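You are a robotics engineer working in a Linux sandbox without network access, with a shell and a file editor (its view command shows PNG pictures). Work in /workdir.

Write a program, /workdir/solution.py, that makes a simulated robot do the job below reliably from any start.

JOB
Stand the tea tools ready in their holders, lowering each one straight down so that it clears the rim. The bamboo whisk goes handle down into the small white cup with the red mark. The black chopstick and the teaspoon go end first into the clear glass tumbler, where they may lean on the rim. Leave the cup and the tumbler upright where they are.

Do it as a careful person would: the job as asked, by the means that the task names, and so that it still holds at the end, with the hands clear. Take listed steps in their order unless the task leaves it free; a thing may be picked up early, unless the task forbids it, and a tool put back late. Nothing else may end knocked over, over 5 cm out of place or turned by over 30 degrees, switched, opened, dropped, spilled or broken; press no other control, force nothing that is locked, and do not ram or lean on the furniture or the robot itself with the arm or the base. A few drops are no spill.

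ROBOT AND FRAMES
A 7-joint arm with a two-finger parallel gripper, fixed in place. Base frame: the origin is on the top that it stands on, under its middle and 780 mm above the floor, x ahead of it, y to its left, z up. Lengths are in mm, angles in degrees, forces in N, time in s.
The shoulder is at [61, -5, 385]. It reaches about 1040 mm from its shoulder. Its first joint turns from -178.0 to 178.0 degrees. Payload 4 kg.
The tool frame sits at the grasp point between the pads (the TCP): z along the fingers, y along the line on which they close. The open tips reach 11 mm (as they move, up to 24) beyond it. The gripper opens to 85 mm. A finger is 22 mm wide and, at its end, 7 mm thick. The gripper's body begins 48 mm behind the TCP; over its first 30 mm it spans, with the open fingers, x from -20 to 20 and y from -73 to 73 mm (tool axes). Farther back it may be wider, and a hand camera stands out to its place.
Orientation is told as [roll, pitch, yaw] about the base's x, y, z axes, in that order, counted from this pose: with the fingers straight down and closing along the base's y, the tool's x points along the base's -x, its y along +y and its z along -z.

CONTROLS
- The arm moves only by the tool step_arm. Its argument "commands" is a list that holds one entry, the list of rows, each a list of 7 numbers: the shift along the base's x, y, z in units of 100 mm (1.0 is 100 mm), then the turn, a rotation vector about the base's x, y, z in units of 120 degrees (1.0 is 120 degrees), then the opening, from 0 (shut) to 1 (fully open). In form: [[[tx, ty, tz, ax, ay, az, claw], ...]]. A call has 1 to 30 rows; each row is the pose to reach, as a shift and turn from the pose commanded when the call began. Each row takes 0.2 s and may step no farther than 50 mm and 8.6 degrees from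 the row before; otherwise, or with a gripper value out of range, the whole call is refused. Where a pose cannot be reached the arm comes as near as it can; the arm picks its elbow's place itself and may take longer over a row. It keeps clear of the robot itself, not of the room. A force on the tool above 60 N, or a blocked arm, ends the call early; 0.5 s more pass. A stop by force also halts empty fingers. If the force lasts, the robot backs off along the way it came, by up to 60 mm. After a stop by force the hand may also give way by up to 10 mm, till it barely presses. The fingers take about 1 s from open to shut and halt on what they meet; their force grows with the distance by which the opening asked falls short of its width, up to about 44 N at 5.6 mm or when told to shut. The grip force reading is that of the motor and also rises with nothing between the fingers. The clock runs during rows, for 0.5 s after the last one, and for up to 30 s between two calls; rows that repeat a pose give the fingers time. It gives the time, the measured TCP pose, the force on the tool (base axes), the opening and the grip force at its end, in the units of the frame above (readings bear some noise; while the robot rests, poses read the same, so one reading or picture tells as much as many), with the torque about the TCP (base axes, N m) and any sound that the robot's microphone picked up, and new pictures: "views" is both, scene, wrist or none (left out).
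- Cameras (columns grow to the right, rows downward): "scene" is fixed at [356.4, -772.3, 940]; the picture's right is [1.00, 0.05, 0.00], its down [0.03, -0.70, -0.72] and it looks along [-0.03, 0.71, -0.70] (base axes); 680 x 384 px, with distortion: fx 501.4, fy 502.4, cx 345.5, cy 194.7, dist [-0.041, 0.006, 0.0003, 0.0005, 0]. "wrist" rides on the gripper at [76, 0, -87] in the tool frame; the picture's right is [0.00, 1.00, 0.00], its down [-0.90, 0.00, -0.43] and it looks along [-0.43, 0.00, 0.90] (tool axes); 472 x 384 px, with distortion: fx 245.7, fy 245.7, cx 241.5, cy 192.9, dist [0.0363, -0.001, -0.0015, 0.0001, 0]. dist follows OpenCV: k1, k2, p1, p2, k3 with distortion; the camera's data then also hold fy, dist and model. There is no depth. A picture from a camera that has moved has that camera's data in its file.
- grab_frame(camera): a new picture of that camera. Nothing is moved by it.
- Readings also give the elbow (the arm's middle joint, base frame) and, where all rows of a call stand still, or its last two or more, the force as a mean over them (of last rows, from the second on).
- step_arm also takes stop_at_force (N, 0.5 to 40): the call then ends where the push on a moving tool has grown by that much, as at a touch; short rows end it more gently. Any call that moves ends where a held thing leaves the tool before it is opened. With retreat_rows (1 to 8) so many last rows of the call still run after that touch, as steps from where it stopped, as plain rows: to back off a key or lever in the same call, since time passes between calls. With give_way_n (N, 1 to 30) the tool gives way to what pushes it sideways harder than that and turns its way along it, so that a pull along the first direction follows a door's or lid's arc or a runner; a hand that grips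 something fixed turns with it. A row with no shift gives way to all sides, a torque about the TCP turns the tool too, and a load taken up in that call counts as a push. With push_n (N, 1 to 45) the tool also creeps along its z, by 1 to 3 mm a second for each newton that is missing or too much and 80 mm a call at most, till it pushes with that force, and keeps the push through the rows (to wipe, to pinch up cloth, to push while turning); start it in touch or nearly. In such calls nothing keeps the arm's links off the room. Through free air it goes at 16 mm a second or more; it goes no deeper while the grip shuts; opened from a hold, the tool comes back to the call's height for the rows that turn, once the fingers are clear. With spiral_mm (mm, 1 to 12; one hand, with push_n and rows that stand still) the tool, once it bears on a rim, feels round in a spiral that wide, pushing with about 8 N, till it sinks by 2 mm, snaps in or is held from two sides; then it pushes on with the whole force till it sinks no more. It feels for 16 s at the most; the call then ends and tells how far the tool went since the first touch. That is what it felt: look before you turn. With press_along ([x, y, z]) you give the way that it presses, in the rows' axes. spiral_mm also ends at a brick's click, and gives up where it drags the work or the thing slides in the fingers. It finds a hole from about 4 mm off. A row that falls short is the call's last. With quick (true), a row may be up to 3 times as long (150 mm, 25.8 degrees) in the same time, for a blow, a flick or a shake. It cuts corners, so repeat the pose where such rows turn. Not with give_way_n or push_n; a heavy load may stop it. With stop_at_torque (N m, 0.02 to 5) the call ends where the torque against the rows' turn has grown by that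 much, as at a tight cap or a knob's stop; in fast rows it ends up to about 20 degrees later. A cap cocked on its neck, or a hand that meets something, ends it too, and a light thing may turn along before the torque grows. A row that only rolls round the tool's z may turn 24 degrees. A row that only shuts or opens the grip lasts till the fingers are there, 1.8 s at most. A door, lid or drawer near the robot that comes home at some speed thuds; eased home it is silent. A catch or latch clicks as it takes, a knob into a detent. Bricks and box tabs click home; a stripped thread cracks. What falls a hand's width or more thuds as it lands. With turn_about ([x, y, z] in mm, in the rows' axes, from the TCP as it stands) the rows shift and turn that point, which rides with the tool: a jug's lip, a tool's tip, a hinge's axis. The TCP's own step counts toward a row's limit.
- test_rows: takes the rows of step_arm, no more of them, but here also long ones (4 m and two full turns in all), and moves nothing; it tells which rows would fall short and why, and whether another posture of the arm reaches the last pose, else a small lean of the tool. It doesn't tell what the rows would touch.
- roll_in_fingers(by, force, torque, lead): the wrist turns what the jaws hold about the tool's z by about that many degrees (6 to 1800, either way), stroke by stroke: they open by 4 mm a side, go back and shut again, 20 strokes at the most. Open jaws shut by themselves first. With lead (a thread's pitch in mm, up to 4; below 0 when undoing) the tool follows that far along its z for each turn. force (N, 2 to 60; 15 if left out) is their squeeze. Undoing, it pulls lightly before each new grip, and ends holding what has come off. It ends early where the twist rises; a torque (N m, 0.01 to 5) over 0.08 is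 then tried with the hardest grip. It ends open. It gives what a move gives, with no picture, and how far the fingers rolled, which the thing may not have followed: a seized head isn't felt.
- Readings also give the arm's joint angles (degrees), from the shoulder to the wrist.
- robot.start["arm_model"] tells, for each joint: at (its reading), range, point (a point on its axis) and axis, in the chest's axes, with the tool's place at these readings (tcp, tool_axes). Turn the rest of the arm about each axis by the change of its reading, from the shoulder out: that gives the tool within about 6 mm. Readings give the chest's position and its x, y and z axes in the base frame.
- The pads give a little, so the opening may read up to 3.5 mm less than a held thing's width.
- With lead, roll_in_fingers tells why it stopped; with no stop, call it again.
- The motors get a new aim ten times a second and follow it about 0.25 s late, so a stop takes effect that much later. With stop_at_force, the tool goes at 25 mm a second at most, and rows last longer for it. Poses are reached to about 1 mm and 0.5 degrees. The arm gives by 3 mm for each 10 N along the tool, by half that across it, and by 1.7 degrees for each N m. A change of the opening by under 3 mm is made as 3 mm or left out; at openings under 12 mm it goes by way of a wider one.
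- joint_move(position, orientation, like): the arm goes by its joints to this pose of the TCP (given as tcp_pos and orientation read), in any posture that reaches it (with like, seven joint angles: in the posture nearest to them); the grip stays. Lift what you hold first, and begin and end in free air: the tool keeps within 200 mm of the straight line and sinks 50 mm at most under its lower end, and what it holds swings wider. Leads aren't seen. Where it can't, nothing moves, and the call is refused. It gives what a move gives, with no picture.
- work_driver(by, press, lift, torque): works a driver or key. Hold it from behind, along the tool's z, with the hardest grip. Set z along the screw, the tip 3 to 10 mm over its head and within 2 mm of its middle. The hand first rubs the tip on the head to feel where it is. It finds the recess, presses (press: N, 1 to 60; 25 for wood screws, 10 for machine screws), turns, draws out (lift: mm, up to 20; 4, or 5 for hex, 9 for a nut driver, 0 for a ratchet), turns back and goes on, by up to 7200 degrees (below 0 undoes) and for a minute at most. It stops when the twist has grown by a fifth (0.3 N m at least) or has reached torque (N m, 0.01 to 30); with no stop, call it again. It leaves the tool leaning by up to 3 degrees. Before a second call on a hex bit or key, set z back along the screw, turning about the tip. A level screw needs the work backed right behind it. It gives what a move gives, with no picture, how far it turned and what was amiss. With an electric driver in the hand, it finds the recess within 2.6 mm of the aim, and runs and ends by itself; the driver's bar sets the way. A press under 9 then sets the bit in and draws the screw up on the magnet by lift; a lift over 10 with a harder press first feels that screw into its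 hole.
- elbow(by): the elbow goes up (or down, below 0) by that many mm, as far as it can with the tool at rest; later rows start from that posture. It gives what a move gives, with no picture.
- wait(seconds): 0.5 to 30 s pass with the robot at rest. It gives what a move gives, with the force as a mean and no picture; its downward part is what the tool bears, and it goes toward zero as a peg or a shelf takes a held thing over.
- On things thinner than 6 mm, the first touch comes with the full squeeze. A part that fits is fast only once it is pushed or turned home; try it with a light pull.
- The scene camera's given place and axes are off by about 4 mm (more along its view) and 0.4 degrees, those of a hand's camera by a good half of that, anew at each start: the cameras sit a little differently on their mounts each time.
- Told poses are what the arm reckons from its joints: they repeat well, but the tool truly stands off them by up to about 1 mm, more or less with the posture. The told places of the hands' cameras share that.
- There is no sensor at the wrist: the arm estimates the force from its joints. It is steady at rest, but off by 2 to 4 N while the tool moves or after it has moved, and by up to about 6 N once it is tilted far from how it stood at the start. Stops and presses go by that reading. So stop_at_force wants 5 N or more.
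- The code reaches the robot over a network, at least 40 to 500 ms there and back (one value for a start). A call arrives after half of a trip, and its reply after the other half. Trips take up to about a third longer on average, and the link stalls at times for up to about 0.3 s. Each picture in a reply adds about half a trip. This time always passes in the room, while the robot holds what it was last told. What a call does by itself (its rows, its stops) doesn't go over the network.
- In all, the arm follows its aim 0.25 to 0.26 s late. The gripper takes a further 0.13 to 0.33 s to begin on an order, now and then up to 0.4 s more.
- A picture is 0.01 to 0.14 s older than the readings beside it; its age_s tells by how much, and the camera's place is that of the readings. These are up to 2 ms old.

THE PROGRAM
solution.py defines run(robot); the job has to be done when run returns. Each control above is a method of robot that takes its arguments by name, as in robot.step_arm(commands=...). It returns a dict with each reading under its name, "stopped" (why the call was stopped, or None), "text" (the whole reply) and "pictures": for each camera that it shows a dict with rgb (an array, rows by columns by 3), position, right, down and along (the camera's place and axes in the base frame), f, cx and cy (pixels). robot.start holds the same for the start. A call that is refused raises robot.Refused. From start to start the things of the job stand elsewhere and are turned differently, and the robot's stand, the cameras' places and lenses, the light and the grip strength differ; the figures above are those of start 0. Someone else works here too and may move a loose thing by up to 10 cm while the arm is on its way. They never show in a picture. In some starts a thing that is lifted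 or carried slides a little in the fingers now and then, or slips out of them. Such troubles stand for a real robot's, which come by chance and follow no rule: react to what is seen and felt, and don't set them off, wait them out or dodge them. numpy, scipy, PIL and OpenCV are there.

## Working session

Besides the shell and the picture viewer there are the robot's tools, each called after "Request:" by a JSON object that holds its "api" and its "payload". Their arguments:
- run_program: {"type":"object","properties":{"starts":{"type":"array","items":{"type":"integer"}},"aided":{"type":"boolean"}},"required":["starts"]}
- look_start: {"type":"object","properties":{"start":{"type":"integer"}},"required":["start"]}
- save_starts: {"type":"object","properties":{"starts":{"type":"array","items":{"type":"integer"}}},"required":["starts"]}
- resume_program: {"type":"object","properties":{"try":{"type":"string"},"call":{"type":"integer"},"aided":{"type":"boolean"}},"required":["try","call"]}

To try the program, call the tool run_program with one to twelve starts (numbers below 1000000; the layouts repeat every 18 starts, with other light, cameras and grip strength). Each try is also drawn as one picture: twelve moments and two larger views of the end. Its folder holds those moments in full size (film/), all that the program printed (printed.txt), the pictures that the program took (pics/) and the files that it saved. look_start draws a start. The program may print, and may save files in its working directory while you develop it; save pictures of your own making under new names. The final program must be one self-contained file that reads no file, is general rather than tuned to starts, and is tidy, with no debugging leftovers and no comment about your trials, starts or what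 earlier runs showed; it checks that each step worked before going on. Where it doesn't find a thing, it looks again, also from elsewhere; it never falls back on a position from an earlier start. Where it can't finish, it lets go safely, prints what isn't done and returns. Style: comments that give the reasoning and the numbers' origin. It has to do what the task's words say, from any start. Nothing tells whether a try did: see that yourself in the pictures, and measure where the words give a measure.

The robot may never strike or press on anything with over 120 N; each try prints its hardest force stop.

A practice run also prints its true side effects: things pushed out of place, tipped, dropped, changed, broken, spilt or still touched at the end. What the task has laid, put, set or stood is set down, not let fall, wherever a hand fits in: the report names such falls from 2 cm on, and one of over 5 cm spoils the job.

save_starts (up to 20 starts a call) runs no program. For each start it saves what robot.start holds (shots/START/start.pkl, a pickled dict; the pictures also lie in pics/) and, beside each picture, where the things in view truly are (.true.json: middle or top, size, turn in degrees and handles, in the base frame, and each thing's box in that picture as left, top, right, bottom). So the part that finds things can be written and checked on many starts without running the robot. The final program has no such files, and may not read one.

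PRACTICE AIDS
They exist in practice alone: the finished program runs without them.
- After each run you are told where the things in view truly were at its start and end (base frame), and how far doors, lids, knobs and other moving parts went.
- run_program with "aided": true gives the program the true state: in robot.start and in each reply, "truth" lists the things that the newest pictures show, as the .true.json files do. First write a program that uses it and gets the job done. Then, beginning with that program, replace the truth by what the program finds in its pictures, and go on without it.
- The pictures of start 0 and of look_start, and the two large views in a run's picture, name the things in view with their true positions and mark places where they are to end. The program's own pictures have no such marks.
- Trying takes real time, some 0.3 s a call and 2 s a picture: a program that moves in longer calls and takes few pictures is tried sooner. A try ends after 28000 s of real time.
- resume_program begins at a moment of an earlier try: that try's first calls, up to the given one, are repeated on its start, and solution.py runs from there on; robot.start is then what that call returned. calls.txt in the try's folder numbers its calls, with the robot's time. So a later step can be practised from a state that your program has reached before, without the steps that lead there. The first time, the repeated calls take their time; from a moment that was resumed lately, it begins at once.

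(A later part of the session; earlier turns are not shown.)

```bash
cd /workdir; cat src/d_plan.py
```

```text
# ---------------------------------------------------------------- planning

LEAST_GAP, GOOD_GAP = 3.0, 20.0  # things are placed to about 3, so a smaller gap may be none
LEAST_ROOM, GOOD_ROOM = 2.0, 15.0  # degrees left to a joint's end


def penalty(value, least, good):
    """Nothing from good on, 10 at least, and ruled out below that."""
    return np.where(value < least, np.inf, 10 * (np.maximum(good - value, 0) / (good - least)) ** 2)


def gaps(balls, ways, things):
    """For each way, the least gap between the things and balls that ride along it."""
    centres = carried(balls, ways).reshape(-1, 3)
    distance = np.full(len(centres), float(FAR))
    x, y, z = centres.T.astype(np.float32, order="C")
    for thing in things:
        ends, wide = thing.at([0, thing.length]), FAR + max(radius for _, radius in OUTLINES[thing.name])
        low, high = ends.min(0) - wide, ends.max(0) + [wide, wide, FAR]
        near = np.flatnonzero((x > low[0]) & (x < high[0]) & (y > low[1]) & (y < high[1]) & (z < high[2]))
        distance[near] = np.minimum(distance[near], thing.distance(centres[near]))
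    return (distance.reshape(*ways.shape[:-1], -1) - balls[:, 3]).min((-1, -2))


def column(poses, height):
    """The ways straight up from the poses."""
    return raised(poses[..., None, :], np.linspace(0, height, int(height / 25) + 2))


@dataclass(frozen=True)
class Grasp:
    """How a tool sits in the hand.

    A held tool has a pose like the hand's, with its foot in the place of the TCP and the way from
    its top to its foot in the place of the fingers: tilt 0 is upright, 90 is lying foot ahead.
    """

    thing: Thing
    along: float  # from the foot to the point on the tool's axis that is between the pads
    seat: tuple  # where that point is in the hand's axes
    bend: float  # the hand's tilt when the tool is upright
    skew: float = 0.0  # and its lean

    @property
    def kind(self):
        return self.thing.flipped, round(self.bend / 10), self.skew

    @property
    def by_crown(self):
        return self.thing.name == "whisk" and not self.thing.flipped

    @property
    def width(self):
        return 2 * self.thing.radius(self.along)

    @property
    def spread(self):
        """The opening for coming and going: it leaves 8 a side, twice what the camera may be off."""
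        return 2 * round(self.width / 2) + 16

    @cached_property
    def fan(self):
        """The room that the tool takes up if it slides round in the fingers, by up to 16 degrees."""
        turns, pivot = Rotation.from_euler("y", [[-16], [-8], [0], [8], [16]], degrees=True), -self.along * UP
        balls = self.thing.balls
        return np.vstack([np.c_[turn.apply(balls[:, :3] - pivot) + pivot, balls[:, 3]] for turn in turns])

    @cached_property
    def turn(self):
        return attitude(0, 0, 0).T @ attitude(0, self.bend, self.skew)

    def hand(self, pose):
        """The hand's pose for this pose of the tool."""
        tool = axes(pose)
        hand = tool @ self.turn
        return pose_of(pose[..., :3] - self.along * tool[..., 2] - hand @ self.seat, hand, pose[..., 3])

    def pose(self, hand):
        """The tool's pose for this pose of the hand."""
        tool = axes(hand) @ self.turn.T
        return pose_of(hand[:3] + axes(hand) @ self.seat + self.along * tool[:, 2], tool, hand[3])

    def held(self, hand):
        """Where the tool is with the hand at this pose."""
        pose = self.pose(hand)
        thing = replace(self.thing, foot=pose[:3], axis=-axes(pose)[:, 2])
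        return thing.other_way() if thing.flipped else thing

    def as_seen(self, tool, hand):
        """The grasp as it has turned out, if that is where the tool is with the hand at this pose."""
        x, y, z = -tool.axis @ axes(hand)
        seat = (tool.at(self.along) - hand[:3]) @ axes(hand)
        return Grasp(tool, self.along, tuple(seat), *np.degrees([np.arctan2(-x, z), np.arcsin(y)]))

    def leaving(self, hand):
        """The hand's way out from this pose: backward off a stick, and then up."""
        back = shifted(hand, -axes(hand)[..., 2] * (0 if self.thing.name == "whisk" else 40))
        return way(hand, back, overhead(back))


def resting_pose(thing, heading, lean=0.0):
    """A tool's pose where it rests, as near as can be to this heading and lean."""
    x = unit(np.cross(thing.axis, attitude(heading, 0, lean)[:, 1]))
    return pose_of(thing.foot, np.stack([x, np.cross(x, thing.axis), -thing.axis], -1), heading)


def stick_grasps(thing):
    """(cost, grasp, the tool's pose) for the chopstick or the spoon.

    The hand has to swing by a right angle, so it takes the tool tilted 30 degrees one way and
    ends 60 the other way. It takes it well up from the foot, to stay over the tumbler's rim, and
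    with the lowest corner of the pads on the counter. Either end may go first. The camera sees
    best from the foot's side, and a lean, which lifts one pad, is only for tight spots.
    """
    best, least = (136, 100) if thing.name == "chopstick" else (92, 68)
    for tool, extra in ((thing, 0), (thing.other_way(), 1 if thing.name == "chopstick" else 6)):
        for along, tilt, side in itertools.product(range(least, best + 37, 12), range(0, 60, 10), (1, -1)):
            if max(tool.radius(along + np.array([-13, 13]))) > 6:
                continue  # the spoon's bowl gives no hold
            angle = np.radians(tilt)
            depth = finger_reach(0) - (RESTING[thing.name] - 11 * np.sin(angle)) / np.cos(angle)
            grasp = Grasp(tool, along, (0, 0, depth), side * (tilt - 90))
            cost = extra + ((along - best) / 25) ** 2 + ((tilt - 25) / 18) ** 2 + 3 * (side < 0)
            corner = tool.at(along + 10)
            waist = np.interp(norm(corner - thing.foot), *np.transpose(WAISTS[thing.name]))
            for lean in (0, -5, 5, -10, 10, -15, 15):
                # Leaning, the hand rests on the outer edge of one open finger, 21 from the other pad when shut.
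                bite = penalty(waist - 21 * abs(np.sin(np.radians(lean))), 0.5, 4)
                yield cost + bite + abs(lean) / 1.5, grasp, resting_pose(tool, bearing(-side * tool.axis), lean)


def crown_grasps(whisk):
    """(cost, grasp, the tool's pose) for the whisk by its crown, which leaves the handle free for the cup.

    The crown is round enough to be taken aslant. With the hand bent back, its camera sees the handle too.
    """
    if whisk.axis[2] > 0.7:
        poses, bends = [(0, resting_pose(whisk, heading)) for heading in range(0, 360, 20)], range(-40, 50, 10)
    else:
        poses = [((lean / 10) ** 2, resting_pose(whisk, bearing(side * whisk.axis), lean))
                 for side in (1, -1) for lean in range(-16, 17, 8)]
        bends = (*range(-80, -15, 10), *range(20, 85, 10))
    for bend, skew in itertools.product(bends, (0, -9, 9, -17, 17)):
        grasp = Grasp(whisk, CROWN, (0, 0, 5), bend, skew)
        cost = ((bend + 15) / 25) ** 2 + 2 * (0 < bend < 60) + (skew / 8) ** 2
        for extra, pose in poses:
            yield cost + extra + ((pose[4] + bend) / 40) ** 2, grasp, pose


def handle_grasps(whisk):
    """The same by its handle, to take it to a free spot if its crown is underneath or hemmed in."""
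    tool = whisk.other_way()
    if tool.axis[2] > 0.7:
        poses, bends = [(0, resting_pose(tool, heading)) for heading in range(0, 360, 15)], range(-25, 90, 10)
    else:  # at a lean of 15, the lower finger just clears the counter
        poses = [(15 + (lean / 8) ** 2, resting_pose(tool, bearing(tool.axis), lean)) for lean in (0, -8, 8, -15, 15)]
        bends = range(55, 150, 10)
    for bend in bends:
        grasp = Grasp(tool, 80, (0, 0, 15), bend)
        for cost, pose in poses:
            yield cost + ((pose[4] + bend) / 30) ** 2, grasp, pose


def all_grasps(tool):
    if tool.name != "whisk":
        yield from stick_grasps(tool)
        return
    if tool.axis[2] > -0.7:
        yield from crown_grasps(tool)
    if tool.axis[2] < 0.7:
        yield from handle_grasps(tool)


@dataclass(frozen=True, eq=False)
class Plan:
    """The tool's poses: it is carried along route, sinks to down, leans to final and is let go."""

    cost: float
    grasp: Grasp
    route: np.ndarray
    down: np.ndarray
    final: np.ndarray

    def checked(self):
        if self is NO_PLAN:
            raise Setback("there is no clear way to take it to its place")
        return self


NO_PLAN = Plan(np.inf, None, None, None, None)


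class Planner:
    """Chooses a grasp, a way and a place that the arm reaches and that keep off all else."""

    def __init__(self, arm, scene, tool, holder, tried):
        self.arm, self.scene, self.tool, self.holder = arm, scene, tool, holder
        self.tried = tried.copy()  # how often each kind of grasp was used on this tool before
        self.others = [thing for thing in scene.things() if thing.name not in (tool.name, holder.name)]
        self.things = [*self.others, holder]
        self.places, self.on_counter = cache(self.places), cache(self.on_counter)

    def hand_cost(self, ways, grasp):
        """The cost of the hand's nearness to things along the ways, and of its first pose's reach."""
        first, balls = ways[..., 0, :], hand_balls(grasp.spread)
        body = balls if grasp.by_crown else balls[balls[:, 2] < -25]  # else the tips may touch the counter
        # Flat things such as gloves, up to 16 high, are not mapped: all behind the fingers stays over that.
        over = carried(body, first)[..., 2] - body[:, 3] - 16 * (body[:, 2] < -80)
        gap = np.minimum(gaps(balls, ways, self.things), over.min(-1))
        wrist = first[..., :3] - WRIST * axes(first)[..., 2]
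        # The room beyond the work is not mapped, so the wrist should not swing out into it.
        spare = np.maximum(norm(first[..., :2]), 600) + 60 - norm(wrist[..., :2])
        # The two long links, 420 and 315, put the wrist 250 to 730 from the shoulder.
        reach = 240 - abs(norm(wrist - self.arm.kinematics.shoulder) - 490)
        return penalty(gap, LEAST_GAP, GOOD_GAP) + penalty(spare, 0, 50) + penalty(reach, 0, 10)

    def winding_cost(self, hands):
        return ((hands[..., 3] - self.arm.outward(hands)) / 150) ** 2

    def picks(self):
        """(cost, grasp, the tool's pose) for each grasp that the hand can come down to."""
        for grasp, group in itertools.groupby(all_grasps(self.tool), lambda option: option[1]):
            costs, _, starts = map(np.array, zip(*group))
            hands = grasp.hand(starts)
            costs = costs + self.hand_cost(column(hands, 180), grasp)
            for i, turns in zip(*self.arm.windings(hands)):
                if np.isfinite(costs[i]):
                    yield costs[i] + self.winding_cost(hands[i] + turns), grasp, starts[i] + turns

    def in_cup(self):
        """The headings are finely spaced: beside a tall thing and at full reach, few of them will do."""
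        downs = np.array([(*self.holder.at(FLOORS["cup"]), heading, 0, 0) for heading in range(0, 360, 5)])
        return np.zeros(len(downs)), downs

    def in_tumbler(self, grasp):
        """For each heading, the spots where the tool sinks farthest from the wall and what is in it."""
        floor = self.holder.at(FLOORS["tumbler"])
        shifts = [(0, 0), *itertools.product((9, 17), range(0, 360, 45))]
        downs = np.array([[(*floor + out * level(h + turn), h, 0, 0) for out, turn in shifts]
                          for h in range(0, 360, 15)])
        sinking = raised(downs[..., None, :], np.arange(20, 100, 12))
        costs = (penalty(gaps(grasp.thing.balls, sinking, [self.holder]), 4, 18)
                 + penalty(gaps(grasp.thing.balls, sinking, self.others), -4, 10))
        rows, best = np.arange(len(downs))[:, None], np.argsort(costs, 1, kind="stable")[:, :2]
        return costs[rows, best].ravel(), downs[rows, best].reshape(-1, 6)

    def on_counter(self, flipped):
        """Free spots for a whisk that has to be gripped anew. This detour costs more with each attempt.

        Held by its handle, it is best laid down where the hand can then get at its crown. Failing
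        that, it is stood on its crown again. Standing it where it stood before would be of no use.
        """
        spots = list(itertools.product(self.scene.free_spots(self.things, self.tool.middle), range(0, 360, 30)))
        downs = np.array([(*spot, heading, 0, 0) for spot, heading in spots])
        useless = (abs(self.tool.axis[2]) > 0.99) & (norm(downs[:, :2] - self.tool.foot[:2]) < 45)
        costs = np.where(useless, np.inf, 30.0 * flipped)
        if flipped:
            lying = [(lying_whisk(spot, heading + 180), heading) for spot, heading in spots]
            regrasp = Grasp(self.tool, CROWN, (0, 0, 5), -60)
            hands = regrasp.hand(np.array([resting_pose(whisk, heading) for whisk, heading in lying]))
            costs = np.r_[costs, 2 * self.hand_cost(column(hands, 180), regrasp)]
            downs = np.vstack([downs, [resting_pose(whisk.other_way(), heading) for whisk, heading in lying]])
        room = gaps(replace(self.tool, flipped=flipped).balls, downs[:, None], self.things)
        costs += penalty(room, 10, 60) + norm(downs[:, :3] - self.tool.middle) / 30
        return 18 + 15 * self.tried.total() + costs, downs

    def descent(self, down):
        """The tool's poses on its way to down: 24 over the rim, just inside it, and over its spot.

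        It passes the tumbler's rim in the middle, which leaves most room if it has slid in the fingers.
        """
        over = raised(down, self.holder.length - FLOORS[self.holder.name])
        middle = shifted(over, (self.holder.foot - over[..., :3]) * [1, 1, 0] * (self.holder.name == "tumbler"))
        return raised(middle, 24), raised(middle, -12), raised(over, -20)

    def places(self, grasp):
        """The costs and the tool's poses of the places that leave the hand room."""
        if self.tool.name != "whisk":
            costs, downs = self.in_tumbler(grasp)
        elif grasp.thing.flipped:
            costs, downs = self.on_counter(True)
        else:
            costs, downs = map(np.concatenate, zip(self.in_cup(), self.on_counter(False)))
        hands, upward = grasp.hand(downs), way(downs, downs, *self.descent(downs)[::-1])
        costs = costs + self.hand_cost(grasp.hand(subdivide(upward, 25, 20)), grasp)
        index, turns = self.arm.windings(hands)
        return costs[index] + self.winding_cost(hands[index] + turns), downs[index] + turns

    def lift(self, grasp, start):
        """(cost, the tool's pose) once it is off the counter: drawn aside, if anything overhangs it."""
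        out, toward = np.array([(0, 0), *itertools.product((25, 60), range(0, 360, 45))]).T
        lifted = shifted(raised(start, 30 - out / 4), out[:, None] * level(toward))
        ways = subdivide(way(start, lifted, raised(lifted, 170)), 12, 12)
        costs = (out / 15 + penalty(gaps(grasp.thing.balls, ways, self.things), -2, 12)
                 + penalty(gaps(hand_balls(round(grasp.width)), grasp.hand(ways), self.things), 1, 10))
        return costs.min(), lifted[costs.argmin()]

    def route(self, grasp, start, down, joints):
        """(cost, the tool's poses, the joints at down): low and over the counter, in case it slips."""
        above = self.descent(down)[0]
        extra, swerve = np.array(list(itertools.product((0, 20, 55, 100, 165, 200), range(-180, 181, 60)))).T
        first, last = raised(start, above[2] - start[2] + extra), raised(above, extra)
        middle = shifted((first + last) / 2, np.outer(swerve, level(bearing(down - start) + 90)))
        across = subdivide(way(first, middle, last), 25, 12)
        centres = carried(np.array([[0, 0, -self.tool.length / 2]]), across)[..., 0, :]
        routes = way(first, *np.moveaxis(across, 1, 0), above)
        joints, room = self.arm.kinematics.follow(joints, grasp.hand(subdivide(way(
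            start, start, first, middle, last, down), 60, 20)))
        gap = np.minimum(gaps(grasp.fan, across, self.things),
                         gaps(hand_balls(round(grasp.width)), grasp.hand(across), self.things))
        costs = (extra / 30 + abs(swerve) / 90 + 10 * np.mean(~self.scene.on_counter(centres), 1)
                 + penalty(gap, LEAST_GAP + 8, GOOD_GAP) + penalty(room, LEAST_ROOM, GOOD_ROOM))
        best = costs.argmin()
        return costs[best], routes[best], joints[best]

    def leanings(self, grasp, down):
        """(cost, the tool's pose) for ways to lean it in the tumbler, so that it does not topple there.

        A tool comes to rest with its foot at the wall and its stem on the rim across from it. The
        hand takes it most of that way and stops short of both, so as not to push the light glass.
        The chopstick is best turned toward or from the arm and away from the spoon: the hand has to
        come from the side with the spoon, and then the spoon's flat faces it.
        """
        holder, floor = self.holder, FLOORS["tumbler"]
        yield (6.0 if self.tool.name == "chopstick" else 2.0), down  # the spoon's middle would sink by just 10
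        foot_room = holder.radius(floor) - WALL - grasp.thing.radius(15) - 6
        rim_room = holder.radius(holder.length) - WALL - 6
        for toward, share in itertools.product(range(0, 360, 30), (1, 0.5, 0)):
            foot = down[:3] + share * (holder.at(floor) - foot_room * level(toward) - down[:3])
            axis = unit(holder.at(holder.length) + rim_room * level(toward) - foot)
            cost = 1 - share
            if self.tool.name == "chopstick":
                spoon = next((thing for thing in self.others if thing.name == "teaspoon"), holder)
                cost += 3 * (1 - share) + 3 * (level(toward) @ level(self.arm.outward(foot) + 90)) ** 2
                cost += penalty(norm((foot + 200 * axis - spoon.middle)[:2]), 0, 160)
            yield cost, resting_pose(Thing(self.tool.name, foot, axis), down[3])

    def release(self, grasp, down, joints):
        """(cost, the tool's pose) for letting go, with a clear way out."""
        options = self.leanings(grasp, down) if self.holder.name == "tumbler" else [(0.0, down)]
        costs, finals = map(np.array, zip(*options))
        leaning, out = subdivide(way(down, finals), 8, 8), grasp.leaving(grasp.hand(finals))
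        hands = np.concatenate([grasp.hand(leaning), subdivide(out, 25, 20)], 1)
        _, room = self.arm.kinematics.follow(joints, np.concatenate([hands[:, :1], out], 1))
        costs = (costs + penalty(gaps(hand_balls(grasp.spread), hands, self.things), LEAST_GAP, GOOD_GAP) / 2
                 + penalty(gaps(grasp.thing.balls, leaning, self.others), -4, 4) + penalty(room, LEAST_ROOM, GOOD_ROOM))
        return costs.min(), finals[costs.argmin()]

    def delivery(self, cost, grasp, lead, joints):
        """Plans for the two most promising places, for a tool that first goes through the poses of lead."""
        costs, downs = self.places(grasp)
        costs, downs = cost + costs[np.isfinite(cost + costs)], downs[np.isfinite(cost + costs)]
        if not len(downs):
            return
        start, height = lead[-1], self.holder.length
        ways = subdivide(way(start, start, raised(start, height), raised(downs, height), downs), 60, 20)
        _, room = self.arm.kinematics.follow(joints, grasp.hand(ways))
        costs = costs + abs(downs[:, 3] - start[3]) / 120
        for i in np.argsort(costs + penalty(room, -1, GOOD_ROOM) * 3)[:2]:
            route_cost, route, there = self.route(grasp, start, downs[i], joints)
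            if np.isfinite(route_cost):
                release_cost, final = self.release(grasp, downs[i], there)
                yield Plan(costs[i] + route_cost + release_cost, grasp, way(*lead, *route), downs[i], final)

    def onward(self, grasp):
        """The best plan for a tool that is in the hand already."""
        plans = self.delivery(0, grasp, [grasp.pose(self.arm.pose)], self.arm.joints)
        return min([NO_PLAN, *plans], key=lambda plan: plan.cost).checked()

    def plan(self):
        """The best plan for the whole move. Kinds of grasp that were tried before cost more, so as not to fail alike.

        Grasps are worked out in full in the order of their promise: the more of them, the worse the best plan so far.
        """
        picks = [(cost + 3 * self.tried[grasp.kind], grasp, start) for cost, grasp, start in self.picks()]
        picks = [(cost + self.places(grasp)[0].min(), cost, grasp, start) for cost, grasp, start in picks]
        picks = sorted((pick for pick in picks if np.isfinite(pick[0])), key=lambda pick: pick[0])[:300]
        best, weighed = NO_PLAN, Counter()
        if picks:
            hands = np.array([grasp.hand(start) for _, _, grasp, start in picks])
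            ways = np.concatenate([self.arm.crossings(hands)[0], hands[:, None]], 1)
            joints, room = self.arm.kinematics.follow(self.arm.joints, ways)
            strain = penalty(room, LEAST_ROOM, GOOD_ROOM)
            promise = strain + [pick[0] for pick in picks]
            for i in np.argsort(promise):
                if promise[i] >= best.cost - 3 or weighed.total() >= min(3 + best.cost / 3, 40):
                    break
                _, cost, grasp, start = picks[i]
                kind = grasp.kind, start[3] // 180
                if weighed[kind] < (1 if best.grasp else 2):
                    weighed[kind] += 1
                    lift_cost, lifted = self.lift(grasp, start)
                    plans = self.delivery(cost + strain[i] + lift_cost, grasp, [start, lifted], joints[i])
                    best = min([best, *plans], key=lambda plan: plan.cost)
        return best.checked()
```

```bash
cd /workdir; cat src/h_job.py
```

```text
# ---------------------------------------------------------------- the job

ATTEMPTS = 8  # moves for one tool; an upturned whisk alone may need three


def touch_down(arm, hand):
    """Lower the hand straight down to about this pose, and tell whether it touched within 10 of it."""
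    if not arm.move(raised(hand, 10), speed=25, feel=7):
        # A stop takes effect 0.25 s late, so at this speed it presses about 3 N harder than asked.
        if not arm.move(raised(hand, -9), speed=5, feel=5):
            return False
    if arm.pose[2] > hand[2] + 15:
        raise Setback("something is in the way down")
    LOG("touch", arm.pose[2] - hand[2])
    arm.move(raised(arm.pose, 0.5), speed=10)
    return True


def put_back(arm):
    """Set what is held down where it came from. It may have slid and hang low, so the way back is higher."""
    first, *passed = arm.trail
    back = way(*passed[::-1], first)
    with suppress(Setback):
        arm.move(*raised(back, np.minimum(back[:, 2].max() + 10 - back[:, 2], 40)), speed=100)
    with suppress(Setback):
        touch_down(arm, raised(arm.pose, first[2] - arm.pose[2]))


class Transfer:
    """One move of a tool: into its holder or, if it lies badly for that, to where it can be gripped anew."""

    def __init__(self, planner, plan):
        self.arm, self.scene, self.name = planner.arm, planner.scene, planner.tool.name
        self.planner, self.plan = planner, plan

    @property
    def grasp(self):
        return self.plan.grasp

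    def carry_out(self):
        LOG("plan", self.plan)
        try:
            self.take()
            try:
                self.bring()
                self.lower()
            except Exception:  # whatever went wrong, the tool is not let go in mid-air
                if self.arm.holding:
                    put_back(self.arm)
                raise
            finally:
                self.scene.known[self.name] = self.grasp.held(self.arm.pose)
        finally:
            self.let_go()

    def take(self):
        """Come down on the tool and grip it. On the way, see that it is still there, and true up the aim."""
        arm, grasp = self.arm, self.grasp
        hand = planned = grasp.hand(self.plan.route[0])
        tool = self.planner.tool
        spot = norm(grasp.thing.at(grasp.along) - tool.foot)
        arm.travel(planned)
        arm.grip(grasp.spread)
        for height in (100, 45):
            arm.move(raised(hand, height), speed=120)
            score, seen = refined([self.scene.view()], tool, leash=150)
            shift = seen.at(spot) - tool.at(spot)
            slide = 0 if self.name == "whisk" else shift @ seen.axis  # one view is vague along a stick
            shift -= slide * seen.axis
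            LOG("close", height, score, shift, slide, seen.axis @ tool.axis)
            if score < 0.7 * FAINT[self.name] or norm(shift) > 5.5 or abs(slide) > 20 or seen.axis @ tool.axis < 0.99:
                raise Setback("it is no longer where it was")
            hand = shifted(planned, shift * [1, 1, 0])
        if self.name == "whisk":
            if arm.move(hand, speed=25, feel=7):
                raise Setback("something is in the way down")
            arm.grip(grasp.width - 5)  # 10 to 15 N on the springy crown
        else:
            touch_down(arm, hand)
            arm.grip(0)
        LOG("grip", grasp.width)
        if not arm.holding or arm.reading["opening"] > grasp.width + 6:
            raise Setback("the fingers did not get a good hold of it")

    def bring(self):
        """Carry the tool to over its place. The cup is narrow, so there a whisk that has slid is set right."""
        arm = self.arm
        arm.move(self.grasp.hand(self.plan.route[1]), speed=60)
        for _ in range(4):
            arm.move(*self.grasp.hand(self.plan.route[1:]), speed=120)
            LOG("above")
            if not arm.holding:
                raise Setback("it slipped out")
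            if not self.grasp.by_crown:
                return
            meant = self.grasp.held(arm.pose)
            seen = whisk_in_hand(self.scene.view(), meant, arm.pose)
            LOG("held", meant, 0.0, seen, seen.foot - meant.foot)
            if norm((seen.foot - meant.foot)[:2]) < 6 and norm(seen.axis[:2]) < 0.09:  # half the cup's play; 5 degrees
                return
            self.plan = self.planner.onward(self.grasp.as_seen(seen, arm.pose))
        raise Setback("it does not stay upright in the fingers")

    def lower(self):
        """Lower the tool straight down till it stands; in the tumbler, lean it over to the rim."""
        arm, plan, hand = self.arm, self.plan, self.grasp.hand
        if arm.move(*hand(way(*self.planner.descent(plan.down)[1:])), speed=25, feel=6):
            raise Setback("it does not clear the rim")
        # In the cup, the lightly held whisk may give way unfelt, and can do no worse than lean there.
        if not touch_down(arm, hand(plan.down)) and self.scene.known["cup"].beside(plan.down[:3]) > 0:
            raise Setback("there is nothing to set it on")
        if self.name != "whisk":
            height = arm.pose[2] - hand(plan.down)[2] + 1.5
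            arm.move(*hand(subdivide(raised(way(plan.down, plan.down, plan.final), height), 10, 4)), speed=60)
        LOG("placed")

    def let_go(self):
        """Open the fingers, no wider than there is room for, and get the hand clear."""
        arm = self.arm
        arm.grip(self.grasp.spread)
        LOG("open")
        if self.grasp.held(arm.pose).stands_in(self.planner.holder):
            with suppress(Setback):
                arm.move(*self.grasp.leaving(arm.pose)[1:], speed=100)
        arm.move(overhead(arm.pose), speed=100)
        arm.grip(OPEN)  # wide open, the fingers hide least of the picture


def stand(arm, scene, name):
    """Work on one tool till a look shows it in its holder. Either may have been moved, so both are found anew."""
    tried = Counter()
    while True:
        holder, tool = scene.locate(HOLDERS[name]), scene.locate(name)
        if tool.stands_in(holder):
            return
        if tried.total() == ATTEMPTS:
            raise Setback(f"{ATTEMPTS} attempts did not get it there")
        arm.raise_elbow()
        planner = Planner(arm, scene, tool, holder, tried)
        plan = planner.plan()
        tried[plan.grasp.kind] += 1
        try:
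            Transfer(planner, plan).carry_out()
        except Setback as setback:
            print(f"The {name} needs another attempt: {setback}.")


def run(robot):
    arm = Arm(robot)
    scene = Scene(arm)
    reports = {}
    # Work on a later tool may upset an earlier one, so a second round looks at each again.
    for name in [*HOLDERS] * 2:
        try:
            if not scene.known:
                scene.survey()
            stand(arm, scene, name)
            reports[name] = f"The {name} stands in the {HOLDERS[name]}."
        except Exception as trouble:  # whatever went wrong with this tool, the others can still be done
            reports[name] = f"NOT DONE: the {name} is not known to stand in the {HOLDERS[name]}: {trouble}."
    print(*reports.values(), sep="\n")
```

```bash
cd /workdir; cat src/a_head.py src/b_things.py src/c_arm.py
```

```text
"""Stand the whisk in the small cup, then the chopstick and the teaspoon in the tumbler.

The hand camera sweeps the counter, and shapes of known size are matched to its pictures.
Each tool is then handled in a loop of look, plan, move and look again, so a tool that was
shifted, upturned or lost from the fingers is simply found and taken anew.

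Lengths are in mm and angles in degrees, in the base frame; the counter is the plane z = 0.
A hand pose is (x, y, z, heading, tilt, lean). The heading is the way that the camera's side of
the hand faces; it is not wrapped, as it also tells how the wrist is wound. The tilt swings the
fingers from straight down toward the heading, and the lean swings them to the left of it.
Most functions take whole arrays of poses or points, so that many options are weighed at once.
"""
import copy
import itertools
from collections import Counter
from contextlib import suppress
from dataclasses import dataclass, replace
from functools import cache, cached_property

import cv2
import numpy as np
from scipy import ndimage
from scipy.spatial.transform import Rotation

UP = np.array([0.0, 0.0, 1.0])


# ---------------------------------------------------------------- geometry

def level(heading):
    """The level unit vector at this heading."""
    angle = np.radians(heading)
    return np.stack([np.cos(angle), np.sin(angle), 0 * angle], -1)


def bearing(vector):
    return np.degrees(np.arctan2(vector[..., 1], vector[..., 0]))


def wrap(angle):
    return (angle + 180) % 360 - 180


def norm(vector):
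    return np.linalg.norm(vector, axis=-1)


def dot(a, b):
    return np.einsum("...i,...i", a, b)


def unit(vector):
    return vector / norm(vector)[..., None]


def frame(axis):
    """Three axes, as rows, of which the last is this one."""
    side = unit(np.cross(axis, [0.6, 0.5, 0.62]))  # any slant that nothing lies along will do
    return np.stack([side, np.cross(axis, side), axis], -2)


def axes(pose):
    """The hand's x, y and z axes, as columns."""
    angles = pose[..., [3, 5, 4]] * [1, 1, -1]
    turn = Rotation.from_euler("ZXY", angles.reshape(-1, 3), degrees=True)
    return turn.as_matrix().reshape(*angles.shape, 3) * [1, -1, -1]


def pose_of(point, turn, about):
    """The pose at this point with these axes; about is a heading near to it."""
    heading = about + wrap(bearing(turn[..., 1]) + 90 - about)
    tilt, lean = np.degrees([np.arctan2(turn[..., 2, 0], -turn[..., 2, 2]), np.arcsin(-turn[..., 2, 1])])
    return np.concatenate([point, np.stack([heading, tilt, lean], -1)], -1)


def attitude(heading, tilt, lean):
    return axes(np.array([0, 0, 0, heading, tilt, lean]))


def turn_between(old, new):
    """The rotation vector that takes the old axes to the new ones."""
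    return Rotation.from_matrix(new @ old.swapaxes(-1, -2)).as_rotvec(degrees=True)


def shifted(pose, shift):
    return pose + np.concatenate([shift, 0 * shift], -1)


def raised(pose, by):
    return shifted(pose, np.multiply.outer(by, UP))


def way(*poses):
    """The poses in a row; arrays of poses give as many ways."""
    return np.stack(np.broadcast_arrays(*poses), -2)


def subdivide(ways, shift, turn):
    """The ways, without their first pose, in steps of at most this shift and turn."""
    poses, steps = np.moveaxis(ways, -2, 0), []
    for a, b in zip(poses, poses[1:]):
        count = max(norm((b - a)[..., :3]).max() / shift, abs(b - a)[..., 3:].sum(-1).max() / turn, 1)
        steps.extend(np.linspace(a, b, int(np.ceil(count)) + 1)[1:])
    return way(*steps)


def rods(*rows):
    """Balls (x, y, z, radius) that fill rods (start, end, radius) and their mirror images in y."""
    balls = np.vstack([np.linspace((*a, r), (*b, r), int(norm(np.subtract(b, a)) / (r + 4)) + 2) for a, b, r in rows])
    return np.unique(np.vstack([balls, balls * [1, -1, 1, 1]]), axis=0)


def carried(points, poses):
    """Where points that are set out in the hand's axes come to be at each of the poses."""
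    return poses[..., None, :3] + points[:, :3] @ axes(poses).swapaxes(-1, -2)


# ---------------------------------------------------------------- the things

# Outlines as (distance from the foot, radius), measured on the things. The foot of a tool is
# the end that should go down: the whisk's handle, the chopstick's tip, the spoon's bowl.
OUTLINES = {
    "whisk": ((0, 10.5), (51, 11.5), (70, 20), (84, 26), (95, 29), (108, 26)),
    "chopstick": ((0, 1.8), (115, 2.8), (230, 3.5)),
    "teaspoon": ((0, 2), (6, 9), (15, 13.5), (25, 14.5), (36, 12), (47, 3), (70, 3), (132, 4.7), (140, 3)),
    "cup": ((0, 24), (45, 26)),
    "tumbler": ((0, 35), (92, 40)),
    "cup stack": ((0, 32), (105, 49), (198, 49)),
    "mixing bowl": ((0, 70), (50, 112), (98, 135)),
    "tea bowl": ((0, 40), (25, 60), (59, 62)),
    "dish": ((0, 25), (25, 42)),
}
BAND, CROWN = 52, 95  # from the whisk's foot to its black band, and to where it is widest
HOLDERS = {"whisk": "cup", "chopstick": "tumbler", "teaspoon": "tumbler"}  # the job, in its order
FLOORS = {"cup": 5.0, "tumbler": 12.0}  # height of a holder's inner floor
WALL = 2.5  # thickness of a holder's wall
RESTING = {"chopstick": 3.0, "teaspoon": 6.0}  # height of the axis of a tool that lies
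# (distance from the foot, height) that the pads must get under to hold a tool that lies; a spoon arches.
WAISTS = {"chopstick": OUTLINES["chopstick"], "teaspoon": ((55, 9.5), (128, 0))}
FAR = 75  # distances beyond this are of no interest


@cache
def distance_table(name):
    """Distances to a thing by (along its axis + FAR, out from its axis); holders are hollow."""
    outline = np.array(OUTLINES[name])
    along, out = np.mgrid[-FAR:outline[-1, 0] + FAR, :outline[:, 1].max() + FAR]
    depth = np.interp(along, *outline.T, left=-1, right=-1) - out
    return ndimage.distance_transform_edt((depth < 0) | ((depth > WALL) & (along > FLOORS.get(name, np.inf))))


@dataclass(frozen=True, eq=False)
class Thing:
    """A thing's place: its foot and the unit vector from there to its other end."""

    name: str
    foot: np.ndarray
    axis: np.ndarray
    flipped: bool = False  # the other end counts as the foot

    @property
    def length(self):
        return OUTLINES[self.name][-1][0]

    @property
    def middle(self):
        return self.at(self.length / 2)

    @cached_property
    def balls(self):
        """Balls that fill a tool, from its foot along -z and with its width along y."""
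        along = np.arange(2, self.length, 7)
        radii = self.radius(along)
        thick = np.minimum(radii, 5 if self.name == "teaspoon" else along + 4)  # a spoon is flat
        return rods(*[((0, 0, -s), (0, r - t, -s), t) for s, r, t in zip(along, radii, thick)])

    def at(self, along):
        return self.foot + np.multiply.outer(along, self.axis)

    def radius(self, along):
        return np.interp(self.length - along if self.flipped else along, *np.transpose(OUTLINES[self.name]))

    def beside(self, points):
        """How far the points are from an upright vessel, seen from above."""
        return norm((points - self.foot)[..., :2]) - self.radius(self.length)

    def stands_in(self, holder):
        """Whether a tool is as the job wants it: a stick on either end, the whisk upright on its handle."""
        if self.name == "whisk":  # its crown is at most 11 off the cup's axis; leaning on the rim, at least 26
            return self.axis[2] > 0 and norm((self.at(CROWN) - holder.foot)[:2]) < 19
        return abs(self.axis[2]) > 0.6 and holder.beside(self.at(0 if self.axis[2] > 0 else self.length)) < 5

    def hull(self, margin):
        """Rings of points round the thing, this far out from it."""
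        rings = [level(np.arange(0, 360, 15)) * (radius + margin) + along * UP for along, radius in OUTLINES[self.name]]
        return self.foot + np.vstack(rings) @ frame(self.axis)

    def rim(self, margin):
        """A vessel's rim as short convex pieces, each given by points this far out from it."""
        ring = self.at(self.length) + (self.radius(self.length) - WALL / 2) * level(np.arange(0, 361, 20))
        ball = margin * np.vstack([level(np.arange(0, 360, 45)), UP, -UP])
        return [np.vstack([a + ball, b + ball]) for a, b in itertools.pairwise(ring)]

    def other_way(self):
        return Thing(self.name, self.at(self.length), -self.axis, not self.flipped)

    def distance(self, points):
        if self.flipped:
            return self.other_way().distance(points)
        table, offset = distance_table(self.name), points - self.foot
        along = offset @ self.axis
        out = np.sqrt(abs(dot(offset, offset) - along ** 2))
        return table[np.clip(along + FAR + 0.5, 0, len(table) - 1).astype(int),
                     np.minimum(out + 0.5, table.shape[1] - 1).astype(int)]


def lying_whisk(middle, heading):
    """A whisk on its side, crown toward the heading: it rests on its handle's end and its crown."""
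    slope = np.arctan((29 - 10.5) / CROWN)
    axis = np.cos(slope) * level(heading) + np.sin(slope) * UP
    return Thing("whisk", np.r_[(middle - 54 * axis)[:2], 10.5], axis)


# ---------------------------------------------------------------- the arm

OPEN = 85.0
CLEAR_Z = 240.0  # over the tallest things: the cup stack, and the chopstick once it is in the tumbler
WRIST = 310.0  # from the TCP back to the wrist's middle, by the arm model


class Setback(Exception):
    """A step did not work out; the caller looks again and makes a new attempt."""


def finger_reach(width):
    """How far the tips stand beyond the TCP: they swing on links of 57, from 11 (open) to 24."""
    return min(24.0, np.sqrt(57.2 ** 2 - (width / 2 - 5) ** 2) - 32)


@cache
def hand_balls(width):
    """The hand at this opening, measured in side views of it."""
    pad, tip = width / 2, finger_reach(width)
    knuckle = (9, min(54 + 0.17 * width, 60), -64 - 0.3 * width)
    return rods(
        *[((x, pad + 3, tip - 3), (x, pad + 3, tip - 34), 4) for x in (-8, 8)],  # pads
        ((0, pad + 6, tip - 10), (0, pad + 6, tip - 42), 7),  # their backs
        *[((x, pad + 24, tip - 51), (x, *knuckle[1:]), 8) for x in (-9, 9)],  # outer links
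        *[((x, pad + 6, tip - 46), (x, 13, -77), 8) for x in (-12, 12)],  # inner links
        ((0, 8, -68), (0, 22, -88), 20),  # palm
        *[((x, 0, -115), (x, y, -115), 12) for x, y in ((-20, 20), (0, 28), (20, 20))],  # the body's edge
        ((0, 0, -142), (0, 0, -260), 41),  # body
        ((0, 0, -285), (0, 0, -WRIST - 25), 50),  # wrist
        ((-43, 0, -97), (-43, 0, -112), 17),  # plug
        ((82, 0, -102), (82, 0, -102), 20),  # hand camera
        ((45, 0, -122), (62, 0, -113), 8),  # its strut
        *[((x, 10, -156), (x, 32, -156), 17) for x in (48, 66)])  # the arm's own camera housing


def lowest(pose):
    """The height of the hand's lowest point, whatever its opening."""
    balls = np.vstack([hand_balls(0), hand_balls(OPEN)])
    return (carried(balls, pose)[..., 2] - balls[:, 3]).min(-1)


def overhead(pose):
    """The pose over this one at which the hand can travel over all things."""
    return raised(pose, np.maximum(CLEAR_Z - lowest(pose), 0))


class Kinematics:
    """Foretells the joint angles along ways: the arm moves its joints as little as it can."""

    def __init__(self, start):
        self.model = {key: np.array(value, float) for key, value in start["arm_model"].items()}
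        self.chest = np.array(start["chest position"]), np.array(start["chest axes"]).T
        self.shoulder = self.forward(self.model["at"][None])[2][0, 1]

    def forward(self, joints):
        """For rows of joint angles: the TCP, the tool's axes, and each joint's point and axis."""
        model, shift = self.model, self.chest[0]
        turn = np.tile(self.chest[1], (len(joints), 1, 1))
        points, spins = [], []
        for point, axis, angles in zip(model["point"], model["axis"], (joints - model["at"]).T):
            points.append(turn @ point + shift)
            spins.append(turn @ axis)
            turn = turn @ Rotation.from_rotvec(np.outer(angles, axis), degrees=True).as_matrix()
            shift = points[-1] - turn @ point
        return turn @ model["tcp"] + shift, turn @ model["tool_axes"].T, np.stack(points, 1), np.stack(spins, 1)

    def follow(self, joints, ways):
        """The joints at each way's end, and the least room to a joint's end along it."""
        joints, room = np.tile(joints, (len(ways), 1)), np.full(len(ways), np.inf)
        low, high = self.model["range"].T
        for poses in np.moveaxis(subdivide(ways, 60, 20), 1, 0):
            aim = axes(poses)
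            for _ in range(2):
                tcp, tool, points, spins = self.forward(joints)
                effect = np.concatenate([np.cross(spins, tcp[:, None] - points) / 1000, spins], 2)
                error = np.c_[(poses[:, :3] - tcp) / 1000, np.radians(turn_between(tool, aim))]
                step = effect @ np.linalg.solve(effect.swapaxes(1, 2) @ effect + 1e-6 * np.eye(6), error[..., None])
                joints += np.degrees(step[..., 0])
            # A straight elbow is where the reach ends, so it counts as an end 10 degrees early.
            room = np.c_[room, joints - low, high - joints, joints[:, 3] - 12].min(1)
            # No good either: a step that does not settle, or an elbow that comes down to the things.
            room[(abs(step).max((1, 2)) > 0.14) | (points[:, 3, 2] < CLEAR_Z + 125)] = -1
        return joints, room


class Arm:
    """Moves the hand through poses, and keeps track of the pose last commanded."""

    def __init__(self, robot):
        self.robot = robot
        self.kinematics = Kinematics(robot.start)
        self.reading = robot.start
        self.width = min(self.reading["opening"], OPEN)
        self.trail = []  # the poses passed since the fingers last moved
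        # With the last joint at zero, the camera's side of the hand faces away from the shoulder.
        self.pose = pose_of(*self.measured, self.outward(self.measured[0]) + self.joints[6])

    @property
    def joints(self):
        return np.array(self.reading["joint angles"], float)

    @property
    def measured(self):
        """The TCP and the tool's axes as last read."""
        turn = Rotation.from_euler("xyz", self.reading["orientation"], degrees=True)
        return np.array(self.reading["tcp_pos"]), turn.as_matrix() * [-1, 1, -1]

    @property
    def holding(self):
        """Whether something keeps the fingers from the opening that was asked."""
        return self.reading["opening"] > self.width + 1

    def outward(self, point):
        return bearing(point[..., :3] - self.kinematics.shoulder)

    def windings(self, poses):
        """(index, whole turns to add) for each way to wind the wrist to one of these poses.

        The last joint turns 175 either way, and the elbow adds a little to that.
        """
        turns = 360 * np.arange(-2, 3)
        index, which = np.nonzero(abs((poses[:, 3] - self.outward(poses))[:, None] + turns) < 195)
        return index, np.outer(turns[which], [0, 0, 0, 1, 0, 0])

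    def rows(self, poses):
        shift, turn = poses[:, :3] - self.pose[:3], turn_between(axes(self.pose), axes(poses))
        return [np.c_[shift / 100, turn / 120, np.full(len(poses), self.width / OPEN)].tolist()]

    def move(self, *poses, speed=200.0, feel=None):
        """Go through the poses at this speed (mm/s). With feel (N), tell whether a touch ended it."""
        steps = subdivide(way(self.pose, *poses), speed * 0.2, min(8.0, speed / 15))
        options = {"stop_at_force": feel} if feel else {}
        # 20 rows of 8 degrees stay under the half turn at which a rotation vector wraps.
        for part in np.split(steps, range(20, len(steps), 20)):
            rows = self.rows(part)
            if not feel and "would fall short" in self.robot.test_rows(commands=rows):
                raise Setback("the way is out of reach")
            self.reading = self.robot.step_arm(commands=rows, **options)
            tcp, tool = self.measured
            reason = self.reading["stopped"] or ("out of reach" if "out of reach" in self.reading["text"] else None)
            if reason or norm(tcp - part[-1, :3]) > 5 or norm(turn_between(tool, axes(part[-1]))) > 3:
                self.pose = pose_of(tcp, tool, part[len(part) // 2, 3])  # after a stop, rows count from here
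                self.trail.extend(part[:abs(part - self.pose).sum(1).argmin()])
                if feel and (not reason or "force" in reason):  # a light thing may hold the tool up short of a stop
                    return True
                raise Setback(f"the move ended early ({reason or 'it fell short'})")
            self.pose = part[-1]
            self.trail.extend(part)
        return False

    def grip(self, width):
        if width != self.width:
            self.width, self.trail = width, [self.pose]
            self.reading = self.robot.step_arm(commands=self.rows(way(*[self.pose] * 3)))

    def crossings(self, goals):
        """Ways up and over the things to above the goals, with their last joints and their room.

        Where the straight way strains a joint, the hand does its turning at half reach instead.
        """
        start, goals, shoulder = overhead(self.pose), overhead(goals), self.kinematics.shoulder
        options = []
        for pull in (0, 1):
            inner = [shifted(pose, pull * (shoulder + 480 * level(self.outward(pose)) - pose[..., :3]) * [1, 1, 0])
                     for pose in (start, goals)]
            ways = way(self.pose, start, *inner, goals)
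            options.append((ways, *self.kinematics.follow(self.joints, ways)))
        better = (options[0][2] < 8) & (options[1][2] >= options[0][2])
        for straight, pulled in zip(*options):
            straight[better] = pulled[better]
        return options[0]

    def travel(self, goal):
        """Go to above the goal. If something stops the hand, it draws back to where it was free."""
        _, start, *onward = self.crossings(goal[None])[0][0]
        try:
            self.move(start, *onward)
        except Setback:
            self.move(start)
            raise

    def raise_elbow(self):
        """The elbow drifts sideways as the hand turns; on top it leaves the joints most room."""
        if abs(self.joints[2]) > 15:
            self.reading = self.robot.elbow(by=300)
```

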